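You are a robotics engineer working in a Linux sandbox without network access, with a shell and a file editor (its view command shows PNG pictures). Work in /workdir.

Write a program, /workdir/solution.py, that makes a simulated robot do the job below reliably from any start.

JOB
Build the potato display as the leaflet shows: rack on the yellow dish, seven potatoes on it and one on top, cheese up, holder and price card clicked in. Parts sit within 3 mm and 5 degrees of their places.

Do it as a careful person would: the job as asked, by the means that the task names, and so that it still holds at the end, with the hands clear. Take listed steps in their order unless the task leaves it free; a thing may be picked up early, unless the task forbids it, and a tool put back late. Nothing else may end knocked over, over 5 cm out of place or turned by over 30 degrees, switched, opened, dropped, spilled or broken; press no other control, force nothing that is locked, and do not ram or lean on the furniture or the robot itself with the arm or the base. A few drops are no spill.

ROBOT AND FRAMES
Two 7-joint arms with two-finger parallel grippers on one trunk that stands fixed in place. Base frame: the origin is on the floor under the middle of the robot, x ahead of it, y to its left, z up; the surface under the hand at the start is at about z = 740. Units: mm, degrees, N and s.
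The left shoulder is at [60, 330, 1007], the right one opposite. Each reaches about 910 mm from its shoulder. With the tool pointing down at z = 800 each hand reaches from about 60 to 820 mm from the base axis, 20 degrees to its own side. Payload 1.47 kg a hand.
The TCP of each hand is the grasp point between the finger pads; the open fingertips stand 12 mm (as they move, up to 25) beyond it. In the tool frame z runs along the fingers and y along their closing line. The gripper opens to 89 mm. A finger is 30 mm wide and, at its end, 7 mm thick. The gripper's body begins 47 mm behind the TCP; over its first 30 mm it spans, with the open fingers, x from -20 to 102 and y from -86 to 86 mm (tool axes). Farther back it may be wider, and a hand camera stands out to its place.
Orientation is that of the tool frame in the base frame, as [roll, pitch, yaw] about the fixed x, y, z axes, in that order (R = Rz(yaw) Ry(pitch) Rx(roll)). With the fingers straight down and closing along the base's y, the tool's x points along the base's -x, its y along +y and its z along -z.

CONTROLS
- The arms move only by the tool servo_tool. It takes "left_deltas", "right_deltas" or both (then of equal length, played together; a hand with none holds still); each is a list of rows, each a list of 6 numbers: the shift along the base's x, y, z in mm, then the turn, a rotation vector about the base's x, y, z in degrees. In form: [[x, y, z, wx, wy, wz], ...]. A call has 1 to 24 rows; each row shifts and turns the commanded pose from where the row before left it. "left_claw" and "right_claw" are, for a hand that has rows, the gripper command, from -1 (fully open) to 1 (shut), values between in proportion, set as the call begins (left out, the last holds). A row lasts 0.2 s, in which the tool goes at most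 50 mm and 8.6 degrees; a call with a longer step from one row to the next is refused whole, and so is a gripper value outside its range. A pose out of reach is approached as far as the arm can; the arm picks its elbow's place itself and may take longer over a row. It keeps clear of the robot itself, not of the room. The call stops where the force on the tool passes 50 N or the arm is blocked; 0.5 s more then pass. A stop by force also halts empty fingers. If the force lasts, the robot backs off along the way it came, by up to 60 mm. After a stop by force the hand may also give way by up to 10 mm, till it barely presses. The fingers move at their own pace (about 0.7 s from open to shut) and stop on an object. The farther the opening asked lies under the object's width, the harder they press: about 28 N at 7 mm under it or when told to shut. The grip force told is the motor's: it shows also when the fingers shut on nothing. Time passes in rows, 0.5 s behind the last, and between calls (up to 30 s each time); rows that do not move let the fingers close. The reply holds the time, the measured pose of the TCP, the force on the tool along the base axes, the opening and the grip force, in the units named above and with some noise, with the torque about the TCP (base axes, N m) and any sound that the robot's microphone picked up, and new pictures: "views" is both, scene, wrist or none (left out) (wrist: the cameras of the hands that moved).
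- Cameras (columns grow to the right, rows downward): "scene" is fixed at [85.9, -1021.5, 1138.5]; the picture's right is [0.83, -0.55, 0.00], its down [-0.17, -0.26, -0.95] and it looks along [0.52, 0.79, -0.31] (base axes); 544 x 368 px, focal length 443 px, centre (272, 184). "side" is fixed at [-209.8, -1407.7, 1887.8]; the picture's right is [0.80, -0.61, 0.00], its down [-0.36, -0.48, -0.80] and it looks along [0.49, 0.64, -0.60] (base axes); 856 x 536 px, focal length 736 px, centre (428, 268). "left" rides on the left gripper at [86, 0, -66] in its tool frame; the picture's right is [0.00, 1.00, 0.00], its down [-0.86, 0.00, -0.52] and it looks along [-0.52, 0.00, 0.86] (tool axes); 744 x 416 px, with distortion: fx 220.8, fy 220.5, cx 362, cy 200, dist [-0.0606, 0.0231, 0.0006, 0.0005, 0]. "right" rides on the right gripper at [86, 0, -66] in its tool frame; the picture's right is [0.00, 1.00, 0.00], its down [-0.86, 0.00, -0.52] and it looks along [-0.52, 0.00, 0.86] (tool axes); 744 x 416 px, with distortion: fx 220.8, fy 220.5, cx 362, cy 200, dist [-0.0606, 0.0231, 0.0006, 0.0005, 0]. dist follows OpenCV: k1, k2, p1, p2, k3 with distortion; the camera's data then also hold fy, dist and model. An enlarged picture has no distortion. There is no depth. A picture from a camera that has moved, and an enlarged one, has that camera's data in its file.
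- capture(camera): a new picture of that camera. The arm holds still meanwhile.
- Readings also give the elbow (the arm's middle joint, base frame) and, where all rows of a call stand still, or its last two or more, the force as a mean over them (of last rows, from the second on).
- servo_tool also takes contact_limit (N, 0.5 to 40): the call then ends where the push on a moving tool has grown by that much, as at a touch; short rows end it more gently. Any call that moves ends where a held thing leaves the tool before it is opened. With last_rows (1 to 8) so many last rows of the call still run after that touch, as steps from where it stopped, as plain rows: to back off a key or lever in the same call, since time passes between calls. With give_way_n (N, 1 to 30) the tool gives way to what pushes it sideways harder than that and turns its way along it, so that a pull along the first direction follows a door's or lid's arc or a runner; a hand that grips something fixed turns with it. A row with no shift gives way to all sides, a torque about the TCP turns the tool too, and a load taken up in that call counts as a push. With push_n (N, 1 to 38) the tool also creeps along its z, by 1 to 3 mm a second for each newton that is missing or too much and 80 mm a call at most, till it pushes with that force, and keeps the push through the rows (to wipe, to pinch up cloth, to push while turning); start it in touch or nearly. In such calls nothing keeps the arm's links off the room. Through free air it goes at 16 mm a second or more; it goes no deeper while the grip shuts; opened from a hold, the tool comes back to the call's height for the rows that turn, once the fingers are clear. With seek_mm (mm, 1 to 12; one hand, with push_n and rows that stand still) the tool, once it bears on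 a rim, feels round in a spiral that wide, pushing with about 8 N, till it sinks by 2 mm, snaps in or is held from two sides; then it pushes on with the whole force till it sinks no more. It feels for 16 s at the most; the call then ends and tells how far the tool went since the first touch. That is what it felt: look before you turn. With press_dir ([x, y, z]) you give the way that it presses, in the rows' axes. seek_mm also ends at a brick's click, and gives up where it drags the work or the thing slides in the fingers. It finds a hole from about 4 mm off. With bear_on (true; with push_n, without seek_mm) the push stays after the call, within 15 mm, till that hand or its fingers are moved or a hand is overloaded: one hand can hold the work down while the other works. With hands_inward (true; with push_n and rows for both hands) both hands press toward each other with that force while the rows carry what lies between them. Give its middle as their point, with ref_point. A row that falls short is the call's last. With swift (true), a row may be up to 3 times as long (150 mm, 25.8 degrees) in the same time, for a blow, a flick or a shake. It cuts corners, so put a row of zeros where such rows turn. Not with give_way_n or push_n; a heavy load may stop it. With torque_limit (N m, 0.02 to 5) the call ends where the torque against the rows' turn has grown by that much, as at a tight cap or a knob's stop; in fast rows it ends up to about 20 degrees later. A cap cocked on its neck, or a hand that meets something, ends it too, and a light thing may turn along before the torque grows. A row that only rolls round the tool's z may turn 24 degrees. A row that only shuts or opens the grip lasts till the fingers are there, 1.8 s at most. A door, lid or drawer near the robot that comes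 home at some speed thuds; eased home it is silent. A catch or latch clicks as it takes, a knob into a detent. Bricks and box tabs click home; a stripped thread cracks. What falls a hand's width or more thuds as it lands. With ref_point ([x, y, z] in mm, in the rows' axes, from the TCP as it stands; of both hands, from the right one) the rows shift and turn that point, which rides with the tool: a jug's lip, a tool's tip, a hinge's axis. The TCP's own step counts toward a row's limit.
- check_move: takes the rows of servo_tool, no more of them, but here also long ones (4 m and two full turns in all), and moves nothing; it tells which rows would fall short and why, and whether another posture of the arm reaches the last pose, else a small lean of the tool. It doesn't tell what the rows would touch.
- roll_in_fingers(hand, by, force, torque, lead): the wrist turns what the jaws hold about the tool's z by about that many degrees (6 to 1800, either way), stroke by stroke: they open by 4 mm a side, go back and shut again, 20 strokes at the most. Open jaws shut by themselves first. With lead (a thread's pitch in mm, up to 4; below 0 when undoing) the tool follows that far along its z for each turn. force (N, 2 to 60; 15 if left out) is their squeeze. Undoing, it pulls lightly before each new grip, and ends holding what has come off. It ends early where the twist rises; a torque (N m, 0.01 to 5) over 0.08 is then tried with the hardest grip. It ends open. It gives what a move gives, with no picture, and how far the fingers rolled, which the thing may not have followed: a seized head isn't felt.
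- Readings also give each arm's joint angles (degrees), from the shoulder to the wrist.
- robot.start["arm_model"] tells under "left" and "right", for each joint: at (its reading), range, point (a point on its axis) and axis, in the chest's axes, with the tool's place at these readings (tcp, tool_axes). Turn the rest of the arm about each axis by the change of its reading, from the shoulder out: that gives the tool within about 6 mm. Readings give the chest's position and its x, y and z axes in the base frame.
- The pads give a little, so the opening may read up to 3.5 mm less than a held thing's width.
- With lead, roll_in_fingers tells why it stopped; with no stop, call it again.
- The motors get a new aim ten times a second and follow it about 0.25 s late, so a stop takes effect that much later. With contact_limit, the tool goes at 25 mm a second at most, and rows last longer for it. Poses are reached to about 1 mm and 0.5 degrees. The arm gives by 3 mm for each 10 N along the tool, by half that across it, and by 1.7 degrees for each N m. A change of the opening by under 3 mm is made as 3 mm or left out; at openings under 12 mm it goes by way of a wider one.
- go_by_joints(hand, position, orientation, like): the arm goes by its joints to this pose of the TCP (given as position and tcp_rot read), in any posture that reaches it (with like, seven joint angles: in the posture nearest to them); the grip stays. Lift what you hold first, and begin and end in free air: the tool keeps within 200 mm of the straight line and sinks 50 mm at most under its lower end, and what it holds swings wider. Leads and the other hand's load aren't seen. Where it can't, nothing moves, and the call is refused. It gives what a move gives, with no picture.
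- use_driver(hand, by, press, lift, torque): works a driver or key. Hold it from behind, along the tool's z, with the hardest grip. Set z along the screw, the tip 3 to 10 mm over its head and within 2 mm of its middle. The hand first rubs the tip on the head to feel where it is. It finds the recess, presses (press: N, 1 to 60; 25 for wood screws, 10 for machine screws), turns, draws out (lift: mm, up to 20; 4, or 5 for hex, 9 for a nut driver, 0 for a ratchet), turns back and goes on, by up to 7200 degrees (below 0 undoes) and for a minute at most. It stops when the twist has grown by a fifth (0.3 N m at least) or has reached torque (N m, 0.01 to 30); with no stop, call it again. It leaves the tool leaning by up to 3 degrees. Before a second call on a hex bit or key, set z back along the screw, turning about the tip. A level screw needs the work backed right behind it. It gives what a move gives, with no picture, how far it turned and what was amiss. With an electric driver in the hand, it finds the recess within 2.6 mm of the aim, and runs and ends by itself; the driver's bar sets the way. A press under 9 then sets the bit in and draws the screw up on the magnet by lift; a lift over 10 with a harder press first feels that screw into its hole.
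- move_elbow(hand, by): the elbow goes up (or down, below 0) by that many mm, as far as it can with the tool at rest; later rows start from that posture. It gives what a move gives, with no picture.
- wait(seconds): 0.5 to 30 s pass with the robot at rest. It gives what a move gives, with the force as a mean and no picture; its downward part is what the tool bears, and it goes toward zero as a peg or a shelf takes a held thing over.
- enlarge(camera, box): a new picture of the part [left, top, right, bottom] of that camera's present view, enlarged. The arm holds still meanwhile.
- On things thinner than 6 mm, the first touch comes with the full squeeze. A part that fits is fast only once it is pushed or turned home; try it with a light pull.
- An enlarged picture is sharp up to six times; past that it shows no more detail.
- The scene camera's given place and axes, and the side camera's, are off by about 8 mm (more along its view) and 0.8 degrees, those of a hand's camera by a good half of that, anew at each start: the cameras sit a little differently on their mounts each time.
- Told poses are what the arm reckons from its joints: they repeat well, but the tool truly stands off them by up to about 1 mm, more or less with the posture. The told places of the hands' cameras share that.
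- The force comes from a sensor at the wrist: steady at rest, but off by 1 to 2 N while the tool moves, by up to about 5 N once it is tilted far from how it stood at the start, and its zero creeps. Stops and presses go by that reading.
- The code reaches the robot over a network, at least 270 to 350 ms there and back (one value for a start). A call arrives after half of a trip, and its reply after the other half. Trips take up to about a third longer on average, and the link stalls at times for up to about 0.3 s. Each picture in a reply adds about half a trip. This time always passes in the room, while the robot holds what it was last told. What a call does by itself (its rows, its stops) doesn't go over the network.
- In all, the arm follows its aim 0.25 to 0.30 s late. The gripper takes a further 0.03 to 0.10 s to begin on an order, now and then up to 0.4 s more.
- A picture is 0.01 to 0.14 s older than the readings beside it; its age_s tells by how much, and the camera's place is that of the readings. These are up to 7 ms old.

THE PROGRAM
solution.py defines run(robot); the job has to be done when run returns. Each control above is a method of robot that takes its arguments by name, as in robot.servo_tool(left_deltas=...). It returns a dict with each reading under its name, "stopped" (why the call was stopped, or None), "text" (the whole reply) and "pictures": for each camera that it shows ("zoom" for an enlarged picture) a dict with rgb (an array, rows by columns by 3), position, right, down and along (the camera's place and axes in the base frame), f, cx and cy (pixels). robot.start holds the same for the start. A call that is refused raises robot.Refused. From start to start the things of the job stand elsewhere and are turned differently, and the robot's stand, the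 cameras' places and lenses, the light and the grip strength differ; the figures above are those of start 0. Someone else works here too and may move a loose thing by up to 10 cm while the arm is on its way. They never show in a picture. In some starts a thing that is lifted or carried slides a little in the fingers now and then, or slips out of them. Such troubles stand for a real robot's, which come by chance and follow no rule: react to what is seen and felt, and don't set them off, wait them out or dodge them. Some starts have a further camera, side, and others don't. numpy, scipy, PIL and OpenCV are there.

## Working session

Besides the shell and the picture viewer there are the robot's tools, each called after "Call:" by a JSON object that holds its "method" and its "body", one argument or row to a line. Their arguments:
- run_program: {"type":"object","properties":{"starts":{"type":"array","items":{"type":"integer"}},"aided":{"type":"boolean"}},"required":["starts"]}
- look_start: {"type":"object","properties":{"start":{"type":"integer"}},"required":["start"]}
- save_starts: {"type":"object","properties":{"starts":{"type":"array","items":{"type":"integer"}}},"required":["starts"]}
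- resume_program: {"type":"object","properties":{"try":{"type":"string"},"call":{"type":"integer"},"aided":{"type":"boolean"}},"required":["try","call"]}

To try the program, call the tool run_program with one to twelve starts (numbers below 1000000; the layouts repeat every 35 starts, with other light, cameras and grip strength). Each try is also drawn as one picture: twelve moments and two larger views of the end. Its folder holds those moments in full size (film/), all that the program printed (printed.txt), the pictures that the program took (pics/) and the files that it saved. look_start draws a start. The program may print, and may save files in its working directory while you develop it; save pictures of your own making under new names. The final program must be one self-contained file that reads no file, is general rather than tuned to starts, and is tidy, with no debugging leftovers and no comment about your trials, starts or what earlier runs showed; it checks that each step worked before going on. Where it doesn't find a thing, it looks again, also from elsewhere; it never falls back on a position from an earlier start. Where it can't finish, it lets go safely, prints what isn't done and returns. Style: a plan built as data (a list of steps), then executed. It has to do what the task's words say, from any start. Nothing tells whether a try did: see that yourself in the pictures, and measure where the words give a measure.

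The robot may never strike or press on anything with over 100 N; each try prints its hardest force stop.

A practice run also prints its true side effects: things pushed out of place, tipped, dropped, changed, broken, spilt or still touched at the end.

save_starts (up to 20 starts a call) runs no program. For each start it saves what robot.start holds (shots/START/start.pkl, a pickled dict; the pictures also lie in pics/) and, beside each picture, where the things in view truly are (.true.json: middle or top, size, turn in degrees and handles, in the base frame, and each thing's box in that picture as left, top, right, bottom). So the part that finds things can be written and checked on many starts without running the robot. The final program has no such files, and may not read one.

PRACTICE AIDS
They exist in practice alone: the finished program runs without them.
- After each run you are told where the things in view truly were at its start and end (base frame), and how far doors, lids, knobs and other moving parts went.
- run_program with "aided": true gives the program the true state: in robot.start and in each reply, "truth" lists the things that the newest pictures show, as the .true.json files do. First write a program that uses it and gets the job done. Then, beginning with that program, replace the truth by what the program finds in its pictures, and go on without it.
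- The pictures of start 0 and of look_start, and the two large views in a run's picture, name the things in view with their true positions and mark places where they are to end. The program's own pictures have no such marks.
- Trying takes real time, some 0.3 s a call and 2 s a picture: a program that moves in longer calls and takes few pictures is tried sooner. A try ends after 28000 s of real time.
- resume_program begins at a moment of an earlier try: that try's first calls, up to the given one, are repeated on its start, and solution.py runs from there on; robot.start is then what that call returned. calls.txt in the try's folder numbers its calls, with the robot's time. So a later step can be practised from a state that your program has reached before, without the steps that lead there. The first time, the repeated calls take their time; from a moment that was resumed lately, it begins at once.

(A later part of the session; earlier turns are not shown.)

View /workdir/pics/a.png

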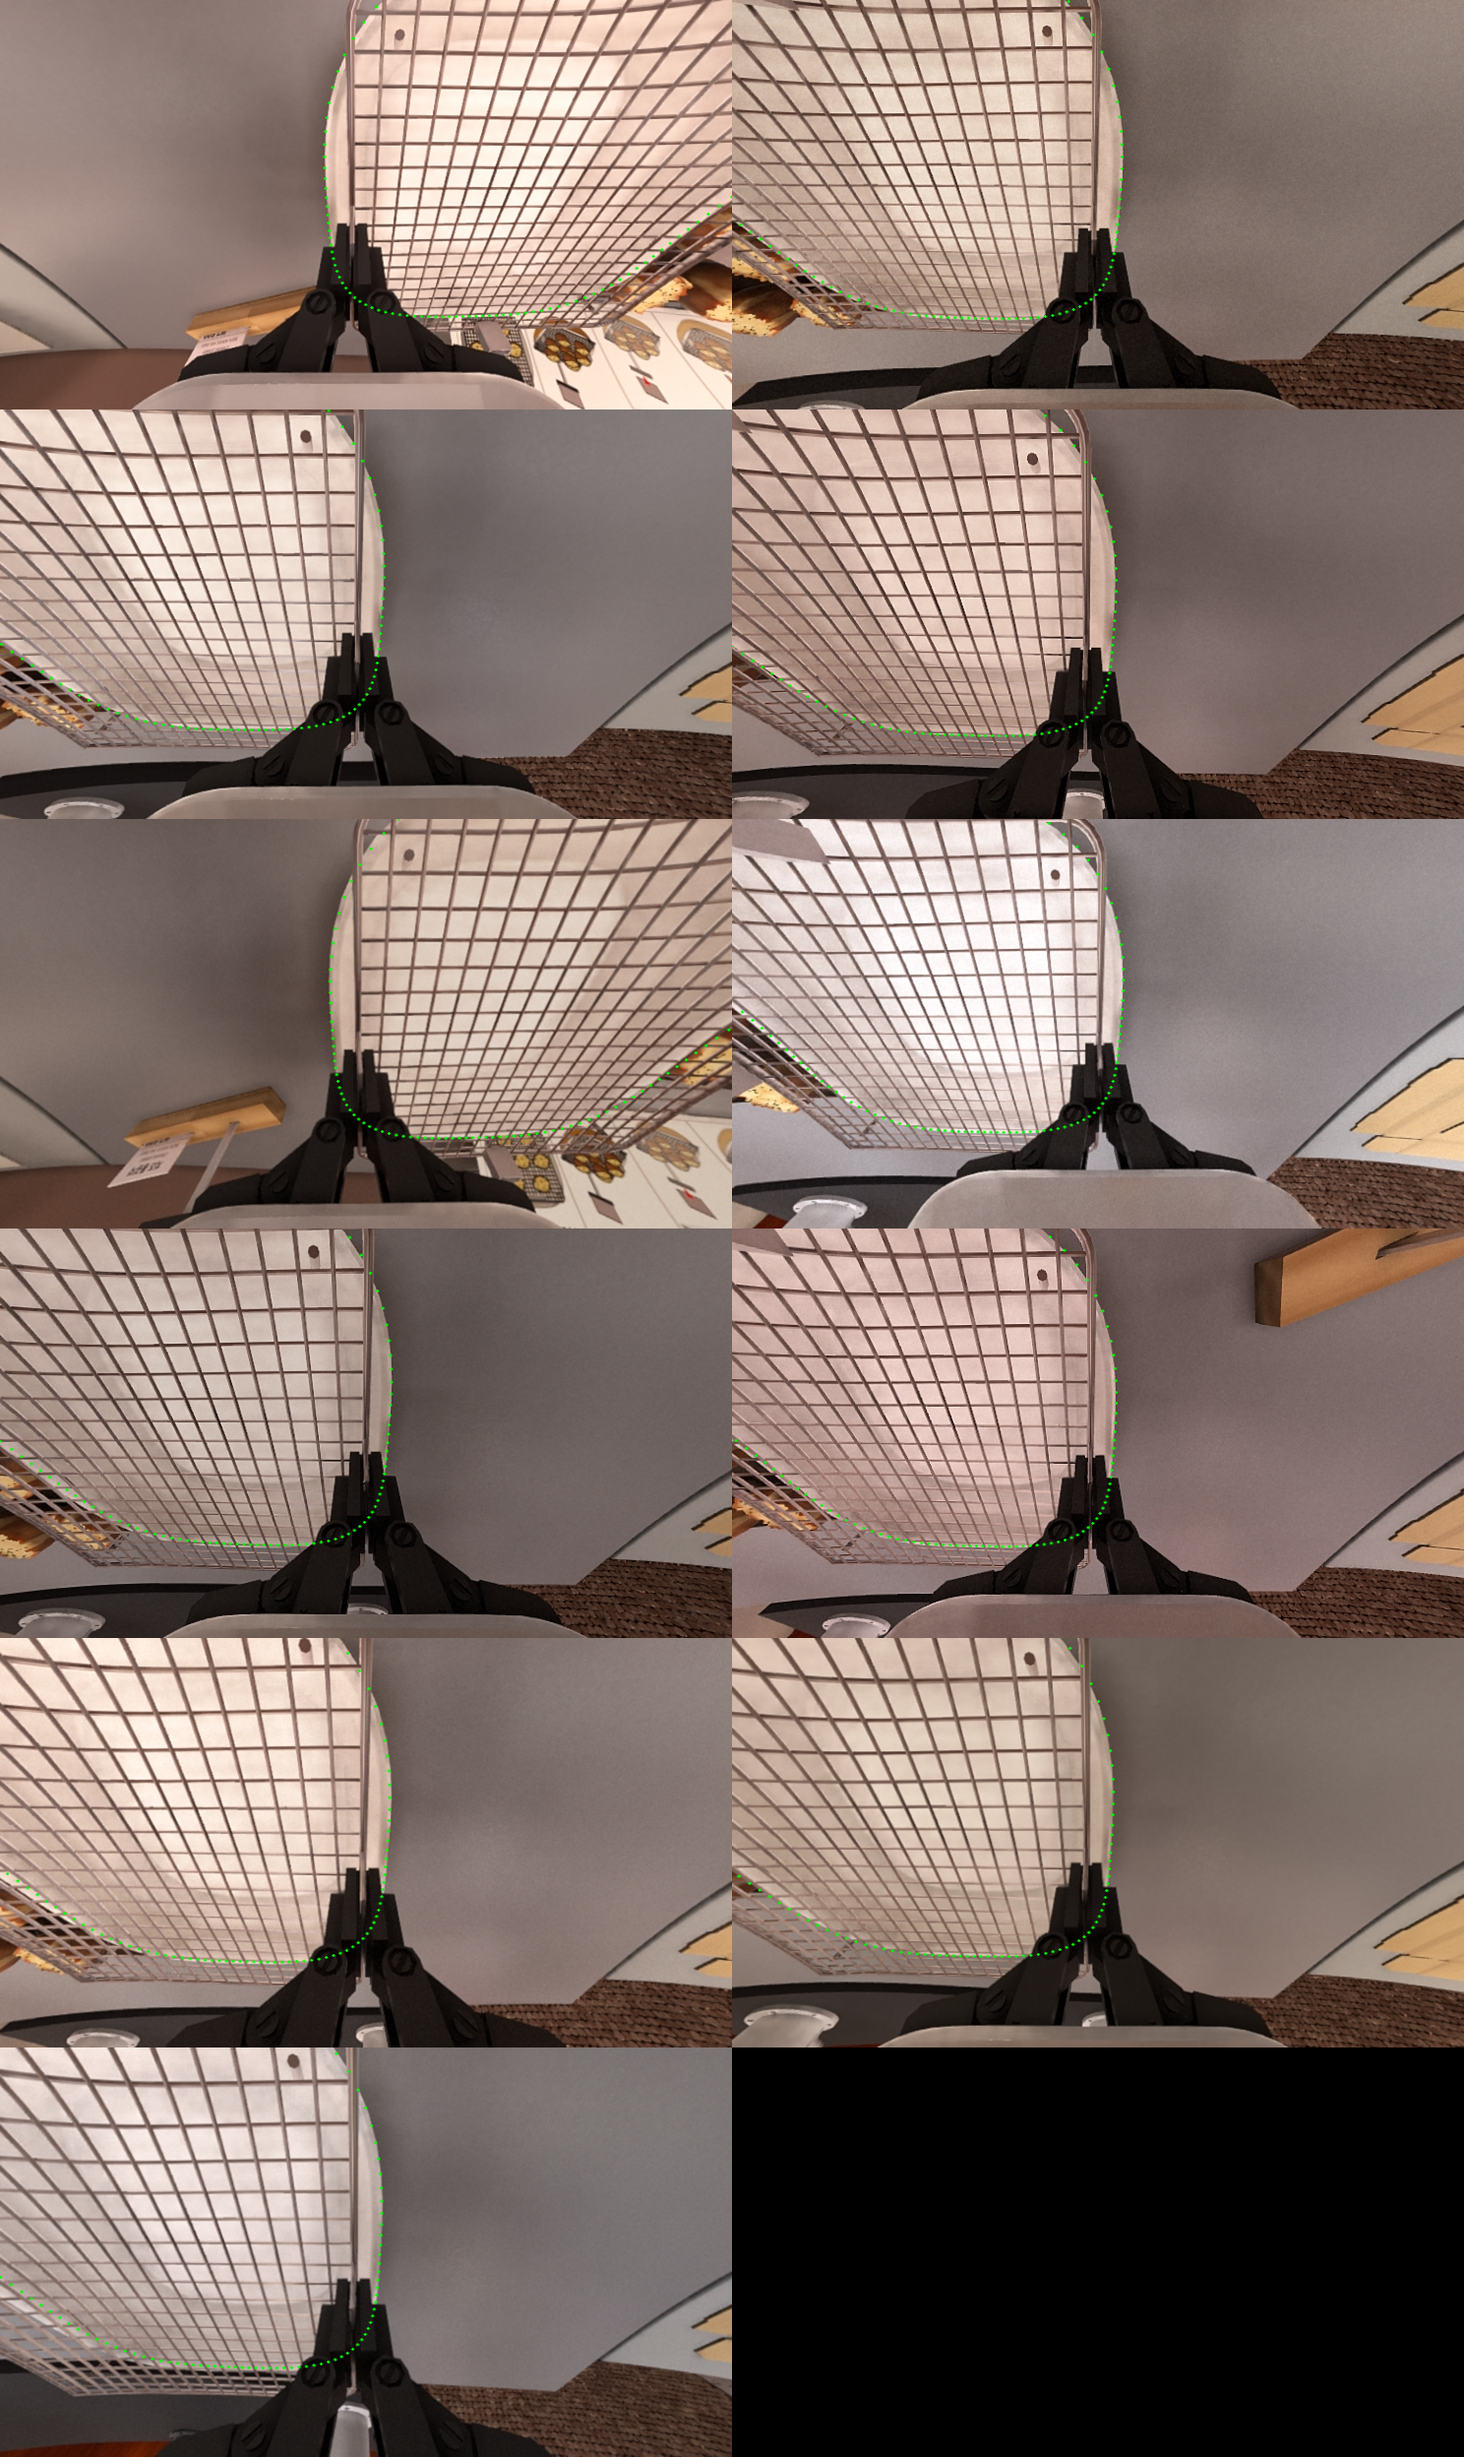

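```bash
cd /workdir/dev; ls -la; cat mk.sh; wc -l p*.py; cat p0_head.py p1_geom.py
```

```text
total 1932
drwxr-xr-x 2 agent agent    4096 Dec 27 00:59 .
drwxr-xr-x 7 agent agent    4096 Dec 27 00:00 ..
-rw-r--r-- 1 agent agent    1428 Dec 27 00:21 align.py
-rw-r--r-- 1 agent agent    4018 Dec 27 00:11 base0.py
-rw-r--r-- 1 agent agent    3460 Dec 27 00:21 bundle.npz
-rw-r--r-- 1 agent agent    3235 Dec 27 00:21 bundle.py
-rw-r--r-- 1 agent agent    5812 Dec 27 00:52 dbg.py
-rw-r--r-- 1 agent agent    1184 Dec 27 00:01 e1.py
-rw-r--r-- 1 agent agent    1390 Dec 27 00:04 e2.py
-rw-r--r-- 1 agent agent    1160 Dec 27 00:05 e3.py
-rw-r--r-- 1 agent agent     857 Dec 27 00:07 e4.py
-rw-r--r-- 1 agent agent    2040 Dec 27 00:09 e5.py
-rw-r--r-- 1 agent agent    1753 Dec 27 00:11 e6.py
-rw-r--r-- 1 agent agent    3317 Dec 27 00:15 e7.py
-rw-r--r-- 1 agent agent    2910 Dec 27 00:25 e8.py
-rw-r--r-- 1 agent agent    1027 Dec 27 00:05 kin.py
-rw-r--r-- 1 agent agent    2600 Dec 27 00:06 leaf.py
-rw-r--r-- 1 agent agent     200 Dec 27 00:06 leafH0.npy
-rw-r--r-- 1 agent agent 1725769 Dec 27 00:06 leaf_rect.png
-rw-r--r-- 1 agent agent    2111 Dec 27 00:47 lib.py
-rwxr-xr-x 1 agent agent     334 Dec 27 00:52 mk.sh
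-rw-r--r-- 1 agent agent    2336 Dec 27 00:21 model.npy
-rw-r--r-- 1 agent agent    4332 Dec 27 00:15 motion0.py
-rw-r--r-- 1 agent agent    2411 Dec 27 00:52 p0_head.py
-rw-r--r-- 1 agent agent    4061 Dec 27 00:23 p1_geom.py
-rw-r--r-- 1 agent agent    4180 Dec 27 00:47 p2_potato.py
-rw-r--r-- 1 agent agent     635 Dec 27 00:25 p3_calib.py
-rw-r--r-- 1 agent agent    6390 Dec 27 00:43 p3_edges.py
-rw-r--r-- 1 agent agent    6436 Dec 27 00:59 p4_rack.py
-rw-r--r-- 1 agent agent    2848 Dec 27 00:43 p4_sign.py
-rw-r--r-- 1 agent agent    8569 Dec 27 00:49 p5_hand.py
-rw-r--r-- 1 agent agent    2401 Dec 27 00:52 p5_moves.py
-rw-r--r-- 1 agent agent   25250 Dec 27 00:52 p6_job.py
-rw-r--r-- 1 agent agent    2155 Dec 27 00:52 p7_plan.py
-rw-r--r-- 1 agent agent    1130 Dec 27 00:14 reach.py
-rw-r--r-- 1 agent agent     950 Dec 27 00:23 specks.txt
-rw-r--r-- 1 agent agent    1265 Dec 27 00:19 spk.py
-rw-r--r-- 1 agent agent     675 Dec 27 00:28 t2.py
-rw-r--r-- 1 agent agent     945 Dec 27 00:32 t3.py
-rw-r--r-- 1 agent agent     430 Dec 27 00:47 t4.py
-rw-r--r-- 1 agent agent    1398 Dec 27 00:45 t5.py
-rw-r--r-- 1 agent agent     596 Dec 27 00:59 t6.py
-rw-r--r-- 1 agent agent    2126 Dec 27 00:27 t_geo.py
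-rw-r--r-- 1 agent agent    1386 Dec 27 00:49 t_plan.py
-rw-r--r-- 1 agent agent     771 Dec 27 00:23 t_pot.py
-rw-r--r-- 1 agent agent    1059 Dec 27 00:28 t_rack.py
-rw-r--r-- 1 agent agent     989 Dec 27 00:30 t_rack2.py
-rw-r--r-- 1 agent agent    1499 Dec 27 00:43 t_sign.py
-rw-r--r-- 1 agent agent    2150 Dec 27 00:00 util.py
#!/bin/sh
cd /workdir/dev
ORDER="p0_head.py p1_geom.py p2_potato.py p3_calib.py p3_edges.py p4_rack.py p4_sign.py p5_hand.py p5_moves.py p6_job.py p7_plan.py"
cat $ORDER "$@" > ../solution.py
python3 -m pyflakes ../solution.py 2>/dev/null | head; python3 -c "import ast;ast.parse(open('../solution.py').read())"; wc -l ../solution.py
   51 p0_head.py
  108 p1_geom.py
   86 p2_potato.py
   12 p3_calib.py
  139 p3_edges.py
  124 p4_rack.py
   65 p4_sign.py
  187 p5_hand.py
   55 p5_moves.py
  504 p6_job.py
   47 p7_plan.py
 1378 total
import collections
import contextlib
import itertools

import cv2
import numpy as np
from numpy.linalg import inv, norm
from scipy.ndimage import gaussian_filter1d
from scipy.optimize import least_squares
from scipy.spatial import cKDTree
from scipy.spatial.transform import Rotation

SPECKS = np.array([
    (-29.10, -10.43, 1.13), (-26.98, 4.61, -0.56), (-26.58, 1.42, -0.73), (-25.06, 10.02, -0.39),
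    (-23.79, -14.21, -0.33), (-22.75, 10.89, -1.10), (-19.91, 16.21, 0.17), (-19.79, -10.53, -1.53),
    (-17.23, 1.25, -0.74), (-15.44, -18.29, -0.93), (-14.97, 5.33, -0.46), (-12.78, 13.59, -1.05),
    (-11.20, -21.28, 0.15), (-11.20, 17.04, 0.01), (-10.70, 3.22, -0.03), (-6.97, 11.25, -0.71),
    (-6.20, 7.87, 0.52), (-5.82, -12.51, -0.35), (-5.22, 12.42, -0.90), (-4.94, -7.53, 0.06),
    (-4.85, 10.79, -0.65), (-2.39, 18.46, -0.55), (-0.99, 16.00, -1.09), (-0.22, 13.31, -0.98),
    (3.14, -12.67, 0.07), (5.49, 18.26, -0.58), (6.74, -20.35, 0.75), (8.40, -6.05, 0.48),
    (10.96, 1.68, 0.94), (11.10, -1.01, 0.80), (11.66, -9.02, 0.01), (13.59, 11.51, -0.50),
    (15.22, -5.07, 0.64), (15.99, 2.47, 0.85), (18.25, 7.62, 0.10), (18.57, -6.66, 0.48),
    (20.98, -9.88, 1.74), (23.60, -6.00, 1.64), (27.82, 0.50, 1.50),
])

POTATO_GRIP, POTATO_WIDTH, POTATO_Z = (-0.7, -1.6, -5), 52.4, 785
PLACES = {'back right': (48, 70, 41.5), 'back left': (-48, 70, 41.5), 'right': (77, 0, 41.5), 'middle': (0, 0, 41.5),
          'left': (-77, 0, 41.5), 'front right': (48, -70, 41.5), 'front left': (-48, -70, 41.5), 'top': (0, 0, 81.5)}

TABLE_MIDDLE, TABLE_HALF = (600, -200), (420, 660)
DISH_HALF, SQUARENESS, RIM_Z = 135, 3.2, 811
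RACK_HALF, PITCH, RACK_Z = 117.5, 235 / 19, 760
SOCKET = np.array([0, 108, 24])
BLOCK, BLOCK_Z = ((-115, -22, -28), (115, 22, 0)), 768
BAR = (-48.5, -4.5, 115), (48.5, 4.5, 131)
STEM = (-6, -1.5, 0), (6, 1.5, 115)
CARD = (-45, -1, 0), (45, 1, 70)

SHOULDERS = {'left': (60, 330, 1007), 'right': (60, -330, 1007)}
WRIST = (76, 247)
REACH, EASY_REACH = 630, 555
OPEN = 88.7
HOOK_REACH = 112
ATTEMPTS = 6
VIEWPOINTS = [((600, -380, 1220), 26), ((680, -400, 1200), 15), ((580, -540, 1160), 10), ((620, -200, 1200), 20)]
LOOKOUTS = [(540, 150, 1130), (600, 60, 1100), (480, 260, 1130)]
CALIBRATION_VIEWS = [(-80, 0, 150, 0), (0, 20, 190, 90), (0, 20, 280, 0), (0, 20, 190, -90), (80, 0, 150, 0)]

AXES = ('x', 'y', 'z', 'roll', 'pitch', 'yaw')
FLAT = ('x', 'y', 'yaw')
DEBUG = {}


# ---------------------------------------------------------------- geometry

def turn(axis, degrees):
    return Rotation.from_euler(axis, degrees, degrees=True).as_matrix()


def frame(axes=np.eye(3), origin=(0, 0, 0)):
    pose = np.eye(4)
    pose[:3, :3], pose[:3, 3] = axes, origin
    return pose


def level(x, y, z, yaw=0):
    """An upright pose."""
    return frame(turn('z', yaw), (x, y, z))


def twist(values):
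    """The pose given by three shifts and a rotation vector."""
    return frame(Rotation.from_rotvec(values[3:], degrees=True).as_matrix(), values[:3])


def shifted(pose, x=0, y=0, z=0):
    """The pose moved along the base's axes."""
    return level(x, y, z) @ pose


def apply(pose, points):
    return np.asarray(points, float) @ pose[:3, :3].T + pose[:3, 3]


def wrap(angle, period=360):
    return (angle + period / 2) % period - period / 2


def yaw_of(pose):
    return np.degrees(np.arctan2(pose[1, 0] - pose[0, 1], pose[0, 0] + pose[1, 1]))


def tilt_of(pose):
    return np.degrees(np.arccos(np.clip(pose[2, 2], -1, 1)))


def upright(pose, z=None):
    return level(pose[0, 3], pose[1, 3], pose[2, 3] if z is None else z, yaw_of(pose))


def apart(a, b):
    """Level distance between two poses."""
    return norm(a[:2, 3] - b[:2, 3])


def angle_between(a, b):
    return np.degrees(Rotation.from_matrix(a[:3, :3].T @ b[:3, :3]).magnitude())


def line(start, end, count):
    return np.linspace(start, end, count)


class View:
    """A picture and the place of its camera."""

    def __init__(self, picture, mount=np.eye(4)):
        self.rgb = np.asarray(picture['rgb'])[..., :3].astype(np.float32)
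        axes = np.array([picture['right'], picture['down'], picture['along']], float).T
        self.told = frame(Rotation.from_matrix(axes).as_matrix(), picture['position'])
        self.pose = self.told @ mount
        self.focal = np.array([picture['f'], picture.get('fy') or picture['f']], float)
        self.centre = np.array([picture['cx'], picture['cy']], float) - 0.5
        self.lens = np.zeros(5) if picture.get('dist') is None else np.array(picture['dist'], float)

    def project(self, points, camera=None):
        local = apply(inv(self.pose if camera is None else camera), points)
        depth = np.maximum(local[..., 2], 1e-3)
        x, y = np.clip(local[..., 0] / depth, -9, 9), np.clip(local[..., 1] / depth, -9, 9)
        k1, k2, p1, p2, k3 = self.lens
        r2 = x * x + y * y
        gain = 1 + r2 * (k1 + r2 * (k2 + r2 * k3))
        bent = [x * gain + 2 * p1 * x * y + p2 * (r2 + 2 * x * x), y * gain + p1 * (r2 + 2 * y * y) + 2 * p2 * x * y]
        return np.stack(bent, -1) * self.focal + self.centre

    def rays(self, pixels):
        plain = ((np.asarray(pixels, float) - self.centre) / self.focal).reshape(-1, 1, 2)
        plain = cv2.undistortPointsIter(plain, np.eye(3), self.lens, None, None, (3, 30, 1e-8))
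        return np.c_[plain.reshape(-1, 2), np.ones(len(plain))] @ self.pose[:3, :3].T

    def on_plane(self, pixels, plane):
        """Where the pixels lie on the x-y plane of a pose, in that pose's axes."""
        eye, rays = apply(inv(plane), self.pose[:3, 3]), self.rays(pixels) @ plane[:3, :3]
        return eye[:2] - rays[:, :2] * eye[2] / rays[:, 2:]

    def scale(self, point):
        """Pixels to the millimetre at a point."""
        return self.focal[0] / max(apply(inv(self.pose), point)[2], 20)

    def sample(self, image, points):
        """The image's values at a 2-D array of points; NaN outside the picture."""
        pixels = np.clip(self.project(points), -9, 9999).astype(np.float32)
        return cv2.remap(image.astype(np.float32), pixels, None, cv2.INTER_LINEAR, borderValue=(np.nan,) * 4)

    def plan(self, image, plane, half, step):
        """The image redrawn on a plane: rows along its x, columns along its y."""
        x, y = (np.arange(-h, h + step / 2, step) for h in half)
        grid = np.stack([*np.meshgrid(x, y, indexing='ij'), np.zeros((len(x), len(y)))], -1)
        return self.sample(image, apply(plane, grid))
```

```bash
cd /workdir/dev; cat p2_potato.py p3_calib.py p3_edges.py
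```

```text
# ---------------------------------------------------------------- seeing potatoes

def find_specks(view, scale):
    """Pixel positions of the dark green specks on cheese."""
    image = cv2.GaussianBlur(view.rgb, (0, 0), max(0.6, 0.16 * scale)) + 4
    size = max(int(4.5 * scale) | 1, 5)
    disc = cv2.getStructuringElement(cv2.MORPH_ELLIPSE, (size, size))
    red, green = (cv2.morphologyEx(image[..., k], cv2.MORPH_CLOSE, disc) for k in (0, 1))
    blue = cv2.blur(image[..., 2], (size, size))
    dark = 1 - image[..., 0] / red
    mask = (dark > 0.24) & (image[..., 1] / image[..., 0] > 0.9 * green / red) & (blue < 0.72 * red) & (red > 45)
    count, labels, stats, _ = cv2.connectedComponentsWithStats(mask.astype(np.uint8))
    label, weight = labels[mask], dark[mask] - 0.15
    total = np.bincount(label, weight, count) + 1e-9
    centres = np.c_[np.bincount(label, weight * columns, count), np.bincount(label, weight * rows, count)]
    area = stats[:, cv2.CC_STAT_AREA] / scale ** 2
    return (centres / total[:, None])[(area > 0.25) & (area < 20) & (total > 1e-6)]


def vote_shift(view, pixels, guess, radius):
    """The shift in the guess's plane that puts most of the pattern on specks, and its votes."""
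    shifts = (view.on_plane(pixels, guess)[:, None] - SPECKS[:, :2]).reshape(-1, 2)
    bins = 2 * int(radius) + 1
    votes = np.histogram2d(*shifts.T, bins=bins, range=[(-bins / 2, bins / 2)] * 2)[0]
    votes = cv2.GaussianBlur(votes, (0, 0), 0.8, borderType=cv2.BORDER_CONSTANT)
    x, y = np.unravel_index(votes.argmax(), votes.shape)
    return votes.max(), guess @ level(x - bins // 2, y - bins // 2, 0)


def match_specks(view, pixels, pose, scale):
    """Refines a potato's pose; returns it with the pattern's points and the pixels matched to them."""
    tree = cKDTree(pixels)
    for gate in (2.5, 1.8, 1.2, 0.8, 0.5, 0.4):
        distance, nearest = tree.query(view.project(apply(pose, SPECKS)))
        points, seen = SPECKS[distance < gate * scale], pixels[nearest[distance < gate * scale]]
        if len(points) < 8:
            break

        def misfit(change):
            error = (view.project(apply(pose @ twist(change), points)) - seen).ravel() / scale
            return np.r_[error, change * 0.02]

        pose = pose @ twist(least_squares(misfit, np.zeros(6), loss='cauchy', f_scale=gate / 3, max_nfev=8).x)
    return pose, points, seen


def see_potato(view, guesses, radius):
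    """The pose of the potato near one of the guesses (or None), and the matches that it rests on."""
    scale = view.scale(guesses[0][:3, 3])
    pixels = find_specks(view, scale)
    if len(pixels) >= 14:
        ranked = sorted((vote_shift(view, pixels, guess, radius) for guess in guesses), key=lambda v: -v[0])
        best = None
        for _, start in ranked[:8]:
            found = match_specks(view, pixels, start, scale)
            if best is None or len(found[1]) > len(best[1]):
                best = found
            if len(best[1]) >= 26:
                break
        if len(best[1]) >= 17:
            return best
    return None, None, None


def any_way_round(pose):
    return [pose @ level(0, 0, 0, yaw) for yaw in range(0, 360, 4)]


def leaning(pose):
    """Guesses for a potato that may have turned a little in the fingers."""
    return [pose @ twist([0, 0, 0, roll, pitch, yaw])
            for pitch in (0, -6, 6, -12, 12, -18, 18) for yaw in (0, -5, 5, -10, 10) for roll in (0, -8, 8)]


def spot_potatoes(view, height):
    """Rough poses of yellow blobs of a potato's size whose tops lie at that height."""
    red, green, blue = np.moveaxis(view.rgb, -1, 0)
    yellow = np.clip((np.min([red, 1.3 * green, 2 * red - green], 0) - blue) / (red + 60), 0, 0.25)
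    radius = np.hypot(*stencil_axes(56, 4))
    plan = cv2.GaussianBlur(np.nan_to_num(table_map(view, yellow, height, 4)), (0, 0), 0.8)
    cores = cv2.morphologyEx(plan, cv2.MORPH_OPEN, (radius < 17).astype(np.uint8))
    score = stand_out(cores, radius < 22, (radius > 42) & (radius < 56))
    return [level(*table_point(row, column, 4), height) for value, row, column in peaks(score, 60, 13) if value > 0.04]


def solve_mount(sightings, potato):
    """The camera's offset on its mount and the potato's pose that agree with all sightings, and the misfit left."""
    def misfit(change):
        mount, pose = twist(change[:6]), potato @ twist(change[6:])
        errors = [(view.project(apply(pose, points), view.told @ mount) - seen) / view.scale(potato[:3, 3])
                  for view, points, seen in sightings]
        return np.r_[np.concatenate(errors).ravel(), change[:3] * 0.05, change[3:6] * 0.5]

    fit = least_squares(misfit, np.zeros(12))
    return twist(fit.x[:6]), potato @ twist(fit.x[6:]), np.sqrt(np.mean(fit.fun ** 2))


# ---------------------------------------------------------------- fitting outlines to pictures

def outline(segments, spacing):
    """Points along straight segments, each with the direction of its segment."""
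    rows = []
    for start, end in np.array(segments, float):
        count = max(1, round(norm(end - start) / spacing))
        rows += [[*(start + (end - start) * (k + 0.5) / count), *(end - start) / norm(end - start)] for k in range(count)]
    return np.array(rows)


def loop(corners):
    return list(zip(corners, np.roll(corners, -1, 0)))


def wire_response(profiles):
    """High where a profile crosses something thin, be it lighter or darker than its ground."""
    ground = np.median(profiles, 1, keepdims=True)
    return gaussian_filter1d(norm(profiles - ground, axis=-1), 2.5, axis=1)


def whiteness(rgb):
    return rgb[..., 2]


def lightness(rgb):
    return 100 * np.log(rgb[..., 2] + 20)


def woodiness(rgb):
    return 200 * (rgb[..., 0] - rgb[..., 2]) / (rgb[..., 0] + rgb[..., 2] + 30)


def trace(view, pose, model, response, reach):
    """Looks across each point of a model for its line; returns those that are found, with pixel and normal."""
    points, along = apply(pose, model[:, :3]), model[:, 3:6] @ pose[:3, :3].T
    across = np.cross(points - view.pose[:3, 3], along)
    across /= norm(across, axis=1, keepdims=True)
    step = max(0.25, reach / 16)
    offsets = np.arange(-16, 17) * step
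    strip = points[:, None] + offsets[:, None] * across[:, None]
    profiles = np.mean([view.sample(view.rgb, strip + slide * along[:, None]) for slide in (-2, -1, 0, 1, 2)], 0)
    inside = np.isfinite(profiles).all((1, 2))
    strength = response(np.nan_to_num(profiles))
    best = (strength * np.exp(-0.5 * (offsets / reach) ** 2))[:, 1:-1].argmax(1) + 1
    before, peak, after = (strength[np.arange(len(best)), best + k] for k in (-1, 0, 1))
    offset = offsets[best] + step * np.clip((before - after) / np.minimum(2 * (before + after - 2 * peak), -1e-6), -1, 1)
    found = inside & (peak > 5) & (np.abs(offset) < 1.1 * reach)
    pixels = view.project(points + offset[:, None] * across)
    tangent = view.project(points + offset[:, None] * across + along) - pixels
    normal = tangent[:, ::-1] * (1, -1) / (norm(tangent, axis=1, keepdims=True) + 1e-9)
    size = np.abs(((view.project(points + across) - view.project(points)) * normal).sum(1)) + 1e-9
    return model[found, :3], pixels[found], (normal / size[:, None])[found], inside.sum()


def fit_outline(looks, pose, response, reaches, free):
    """Fits a pose to looks, each a view and the model seen in it; returns it with the share of the model that agrees."""
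    free, share = [AXES.index(axis) for axis in free], 0
    for reach in reaches:
        traces = [(view, *trace(view, pose, model, response, reach)) for view, model in looks]

        def moved(change):
            values = np.zeros(6)
            values[free] = change
            return pose @ twist(values)

        def misfit(change):
            trial = moved(change)
            return np.concatenate([((view.project(apply(trial, points)) - pixels) * normal).sum(1)
                                   for view, points, pixels, normal, _ in traces] + [change * 0.05])

        fit = least_squares(misfit, np.zeros(len(free)), loss='cauchy', f_scale=reach / 4, max_nfev=12)
        pose = moved(fit.x)
        share = (np.abs(fit.fun[:-len(free)]) < 0.7).sum() / max(20, sum(t[-1] for t in traces))
    return pose, share


def see_outline(looks, guesses, quality, free, gap=2, least=0.5):
    """The pose near one of the guesses at which a quality of the pictures drops across the models' outlines, or None."""
    score = 0
    for view, model in looks:
        points = np.array([apply(guess, model[:, :3]) for guess in guesses])
        across = np.cross(points - view.pose[:3, 3], np.array([model[:, 3:] @ guess[:3, :3].T for guess in guesses]))
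        across *= gap / norm(across, axis=-1, keepdims=True)
        image = cv2.GaussianBlur(quality(view.rgb), (0, 0), max(0.6, 0.5 * gap * view.scale(points[0].mean(0))))
        score += np.nansum(np.clip(view.sample(image, points - across) - view.sample(image, points + across), -25, 25), 1)

    def drop(profiles):
        return -4 * gaussian_filter1d(quality(profiles), 1.5, axis=1, order=1)

    pose, share = fit_outline(looks, guesses[score.argmax()], drop, (2 * gap, max(gap, 2), 2, 2), free)
    DEBUG['share'] = share
    return pose if share > least else None


def nearby(pose, **ranges):
    """Poses round one, in steps along or about its own axes; each range is a span and a step."""
    steps = [np.arange(-span, span + 1e-6, step) for span, step in (ranges.get(axis, (0, 1)) for axis in AXES)]
    return [pose @ twist(values) for values in itertools.product(*steps)]


def peaks(score, count, gap):
    """The highest cells of a map, no two closer than the gap."""
    score, found = np.nan_to_num(score, nan=-np.inf), []
    rows, columns = np.indices(score.shape)
    for _ in range(count):
        row, column = np.unravel_index(score.argmax(), score.shape)
        found.append((score[row, column], row, column))
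        score[np.hypot(rows - row, columns - column) < gap] = -np.inf
    return found


def stand_out(image, inner, outer):
    """How far an image's mean under one stencil exceeds its mean under another, for each place."""
    known = np.isfinite(image).astype(np.float32)
    means = []
    for stencil in (inner, outer):
        stencil = stencil.astype(np.float32) / stencil.sum()
        total, cover = (cv2.filter2D(layer, -1, stencil, borderType=cv2.BORDER_CONSTANT)
                        for layer in (np.nan_to_num(image), known))
        means.append(np.where(cover > 0.5, total / np.maximum(cover, 0.5), np.nan))
    return means[0] - means[1]


def stencil_axes(radius, step, yaw=0):
    x, y = np.mgrid[-(radius // step):radius // step + 1, -(radius // step):radius // step + 1] * step
    cos, sin = np.cos(np.radians(yaw)), np.sin(np.radians(yaw))
    return x * cos + y * sin, y * cos - x * sin


def table_map(view, image, height, step):
    """An image redrawn on a level plane over the work table."""
    return view.plan(image, level(*TABLE_MIDDLE, height), TABLE_HALF, step)


def table_point(row, column, step):
    return np.array(TABLE_MIDDLE) - TABLE_HALF + step * np.array([row, column])
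```

```bash
cd /workdir/dev; cat p4_rack.py p4_sign.py
```

```text
# ---------------------------------------------------------------- seeing the dish and the rack

def dish_model():
    angle = np.radians(np.arange(0, 360, 3.0))
    radius = DISH_HALF / (np.abs(np.cos(angle)) ** SQUARENESS + np.abs(np.sin(angle)) ** SQUARENESS) ** (1 / SQUARENESS)
    return outline(loop(np.c_[radius * np.cos(angle), radius * np.sin(angle), 0 * angle]), 50)


def rack_model():
    """The middle of each piece of wire between two crossings, the frame's straight parts included."""
    wires, cells = (np.arange(20) - 9.5) * PITCH, (np.arange(19) - 9) * PITCH
    pieces = [(a, b) for a in wires for b in cells if abs(a) + abs(b) < 17.4 * PITCH]
    return np.array([(a, b, 0.8 * (abs(a) < 110), 0, 1, 0) for a, b in pieces]
                    + [(b, a, -0.8 * (abs(a) < 110), 1, 0, 0) for a, b in pieces])


DISH, RACK = dish_model(), rack_model()


def beyond_rim(dish, points):
    """About how far outside the dish's rim each point lies."""
    local = np.abs(apply(inv(dish), points)[..., :2])
    return (local ** SQUARENESS).sum(-1) ** (1 / SQUARENESS) - DISH_HALF


def spot_dish(view):
    """Rough poses of large white things in a wide picture, likeliest first."""
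    radius = np.hypot(*stencil_axes(200, 8))
    score = stand_out(table_map(view, whiteness(view.rgb), RIM_Z, 8), radius < 125, (radius > 160) & (radius < 200))
    return [level(*table_point(row, column, 8), RIM_Z, -90) for value, row, column in peaks(score, 3, 20) if value > 15]


def see_dish(view, guess):
    """The pose of the dish's rim near a guess, its y axis pointing away from the robot, or None."""
    guesses = nearby(guess, x=(24, 8), y=(24, 8), yaw=(40, 10))
    pose = see_outline([(view, DISH)], guesses, whiteness, ('x', 'y', 'z', 'yaw'), gap=4, least=0.45)
    if pose is None or abs(pose[2, 3] - RIM_Z) > 6:
        return None
    return level(*pose[:3, 3], yaw_of(guess) + wrap(yaw_of(pose) - yaw_of(guess), 90))


def dish_still_at(view, dish):
    """Whether the stretch of rim that shows beside a rack held over it lies where it did."""
    eye = eye_in(view, dish)
    arc = DISH[(DISH[:, 0] * np.sign(eye[0]) > 127) & (DISH[:, 1] * np.sign(eye[1]) > -40), :3]
    inside, outside = (view.sample(whiteness(view.rgb), apply(dish, arc[:, None] * parts[:, None]))
                       for parts in (np.linspace(0.96, 0.99, 6), np.linspace(1.035, 1.1, 8)))
    return np.mean(inside.max(1) > 1.1 * outside.max(1)) > 0.6


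def wiriness(view, point):
    """High on thin grey things; NaN on and beside black and coloured things."""
    scale = view.scale(point)
    image = cv2.GaussianBlur(view.rgb, (0, 0), max(0.6, 0.45 * scale))
    ground = cv2.medianBlur(np.clip(image, 0, 255).astype(np.uint8), max(5, int(7 * scale) | 1)).astype(np.float32)
    detail = cv2.GaussianBlur(norm(image - ground, axis=-1), (0, 0), max(0.5, 0.5 * scale))
    plain = (ground.max(-1) > 45) & (ground.min(-1) > 0.55 * ground.max(-1))
    plain = cv2.erode(plain.astype(np.uint8), np.ones((5, 5)))
    return np.where(plain, np.tanh(detail / (6 + 0.06 * ground.mean(-1))), np.nan)


def spot_rack(view):
    """Rough poses of wiry squares on the table, likeliest first."""
    wires = table_map(view, np.nan_to_num(wiriness(view, (*TABLE_MIDDLE, RACK_Z))), RACK_Z, 2)
    grey = cv2.GaussianBlur(table_map(view, view.rgb.mean(-1), RACK_Z, 2), (5, 5), 2)
    wires = cv2.GaussianBlur(wires * ~(grey > 1.25 * np.nanmedian(grey)), (3, 3), 2)[::3, ::3]
    scores = []
    for yaw in range(0, 90, 6):
        side = np.abs(stencil_axes(204, 6, yaw)).max(0)
        scores.append(np.nan_to_num(stand_out(wires, side < 118, (side > 126) & (side < 146)), nan=-1))
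    return [level(*table_point(row, column, 6), RACK_Z, 6 * np.argmax(scores, 0)[row, column])
            for value, row, column in peaks(np.max(scores, 0), 3, 25) if value > 0.05]


def grid_contrast(view, wires, poses, model):
    """For each pose and piece of wire, how much more wiry the picture is on it than beside it."""
    gaps = model[:, :3] + PITCH / 2 * model[:, [4, 3, 5]] * np.sign(model[:, :3])
    on, off = (view.sample(wires, np.array([apply(pose, points) for pose in poses])) for points in (model[:, :3], gaps))
    return on - off


def see_rack(view, guesses, free=AXES, count_cells=True):
    """The pose of the rack near one of the guesses, or None."""
    wires = wiriness(view, guesses[0][:3, 3])
    pose = guesses[np.nansum(grid_contrast(view, wires, guesses, RACK[::3]), 1).argmax()]
    visible = RACK[np.isfinite(view.sample(wires, apply(pose, RACK[None, :, :3]))[0])]
    if len(visible) < 60:
        return None
    pose = fit_outline([(view, visible)], pose, wire_response, (4, 3), free)[0]
    if count_cells:
        poses = [pose @ level(x * PITCH, y * PITCH, 0) for x in (0, -1, 1) for y in (0, -1, 1)]
        contrast = grid_contrast(view, wires, poses, RACK)
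        usual = np.nansum(contrast[0]) / max(1, np.isfinite(contrast[0]).sum())
        pose = poses[np.nansum(contrast - 0.5 * usual, 1).argmax()]
    pose, share = fit_outline([(view, visible)], pose, wire_response, (3, 2), free)
    DEBUG['share'] = share
    return pose if share > 0.4 else None


def rack_way_round(view, pose):
    """Of the rack's four quarter turns the one that has the socket and the sharp corner where they are seen."""
    wires = np.nan_to_num(wiriness(view, pose[:3, 3]))
    grey = cv2.GaussianBlur(view.rgb.mean(-1), (0, 0), 0.7)
    corner = np.r_[line((-117.5, -117.5, 0), (-117.5, -112, 0), 5), line((-117.5, -117.5, 0), (-112, -117.5, 0), 5)]
    mouth = SOCKET + line((-4, 0, -2), (4, 0, -2), 5)
    lips = np.r_[mouth + (0, 4.3, 2), mouth + (0, -4.3, 2)]
    darkest, lightest = cv2.erode(grey, np.ones((3, 3))), cv2.dilate(grey, np.ones((3, 3)))
    turns = [pose @ level(0, 0, 0, yaw) for yaw in (0, 90, 180, 270)]

    def mean(image, points):
        values = view.sample(image, np.array([apply(turned, points) for turned in turns]))
        return np.nan_to_num(values, nan=float(np.median(image))).mean(1)

    cues = np.array([mean(wires, corner), 1.5 * (1 - mean(darkest, mouth) / mean(lightest, lips))])
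    score = cues.sum(0)
    DEBUG['cues'] = cues
    return turns[score.argmax()] if score.max() - np.sort(score)[-2] > 0.25 else None


def see_lying_rack(view, guess):
    pose = see_rack(view, nearby(guess, x=(18, 2), y=(18, 2), yaw=(6, 1.5)), free=FLAT)
    return None if pose is None else rack_way_round(view, pose)


# ---------------------------------------------------------------- seeing the block, the holder and the card

def silhouette(box, eye, spacing=4):
    """The outline of a box (lowest and highest corner) as seen from a point; the box lies on the same side all round."""
    box, edges = np.array(box, float), []
    for axis, side in itertools.product(range(3), (0, 1)):
        if (eye[axis] - box[side, axis]) * (2 * side - 1) > 0:
            corners = [np.roll((side, u, v), axis) for u, v in ((0, 0), (1, 0), (1, 1), (0, 1))][::2 * side - 1]
            edges += loop(np.array([box[corner, range(3)] for corner in corners]))
    pairs = [(tuple(a), tuple(b)) for a, b in edges]
    return outline([(a, b) for a, b in pairs if (b, a) not in pairs], spacing)


def hidden(points, box, eye):
    """Which points lie behind a box as seen from a point."""
    with np.errstate(divide='ignore'):
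        cuts = (np.array(box, float)[:, None] - eye) / (points[:, :3] - eye)
    enter, leave = cuts.min(0).max(1), cuts.max(0).min(1)
    return (enter < leave) & (enter < 1)


def eye_in(view, pose):
    return apply(inv(pose), view.pose[:3, 3])


def block_model(view, pose):
    return silhouette(BLOCK, eye_in(view, pose), 6)


def holder_model(view, pose, lowest):
    """The bar's outline, and that of the stem above a height, which runs the other way as the stem is the lighter."""
    eye = eye_in(view, pose)
    bar, stem = silhouette(BAR, eye), silhouette(STEM, eye, 3)
    stem = stem[(stem[:, 2] >= lowest) & (stem[:, 2] < STEM[1][2] - 2) & ~hidden(stem, BAR, eye)]
    return np.r_[bar * (1, 1, 1, -1, -1, -1), stem]


def card_model(view, pose, lowest):
    edges = silhouette(CARD, eye_in(view, pose), 3)
    return edges[edges[:, 2] >= lowest]


def spot_block(view):
    """Rough poses of wooden bars of the block's size, likeliest first."""
    wood, yaws = np.clip(table_map(view, woodiness(view.rgb), BLOCK_Z - 8, 4), 0, 70), range(-174, 1, 6)
    scores = []
    for yaw in yaws:
        x, y = np.abs(stencil_axes(160, 4, yaw))
        inner = (x < 110) & (y < 18)
        scores.append(np.nan_to_num(stand_out(wood, inner, (x < 150) & (y < 56) & ((x > 124) | (y > 36))), nan=-1))
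    return [level(*table_point(row, column, 4), BLOCK_Z, yaws[np.argmax(scores, 0)[row, column]])
            for value, row, column in peaks(np.max(scores, 0), 3, 30) if value > 12]


def see_block(view, guess):
    guesses = nearby(guess, x=(28, 4), y=(28, 4), yaw=(12, 3))
    return see_outline([(view, block_model(view, guess))], guesses, woodiness, FLAT, gap=3, least=0.4)


def see_standing(view, guess, model):
    """The pose of the holder or the card as it stands in the block, or None."""
    guesses = nearby(guess, x=(6, 1.5), y=(6, 1.5), yaw=(8, 4))
    return see_outline([(view, model(view, guess, 26))], guesses, lightness, FLAT)
```

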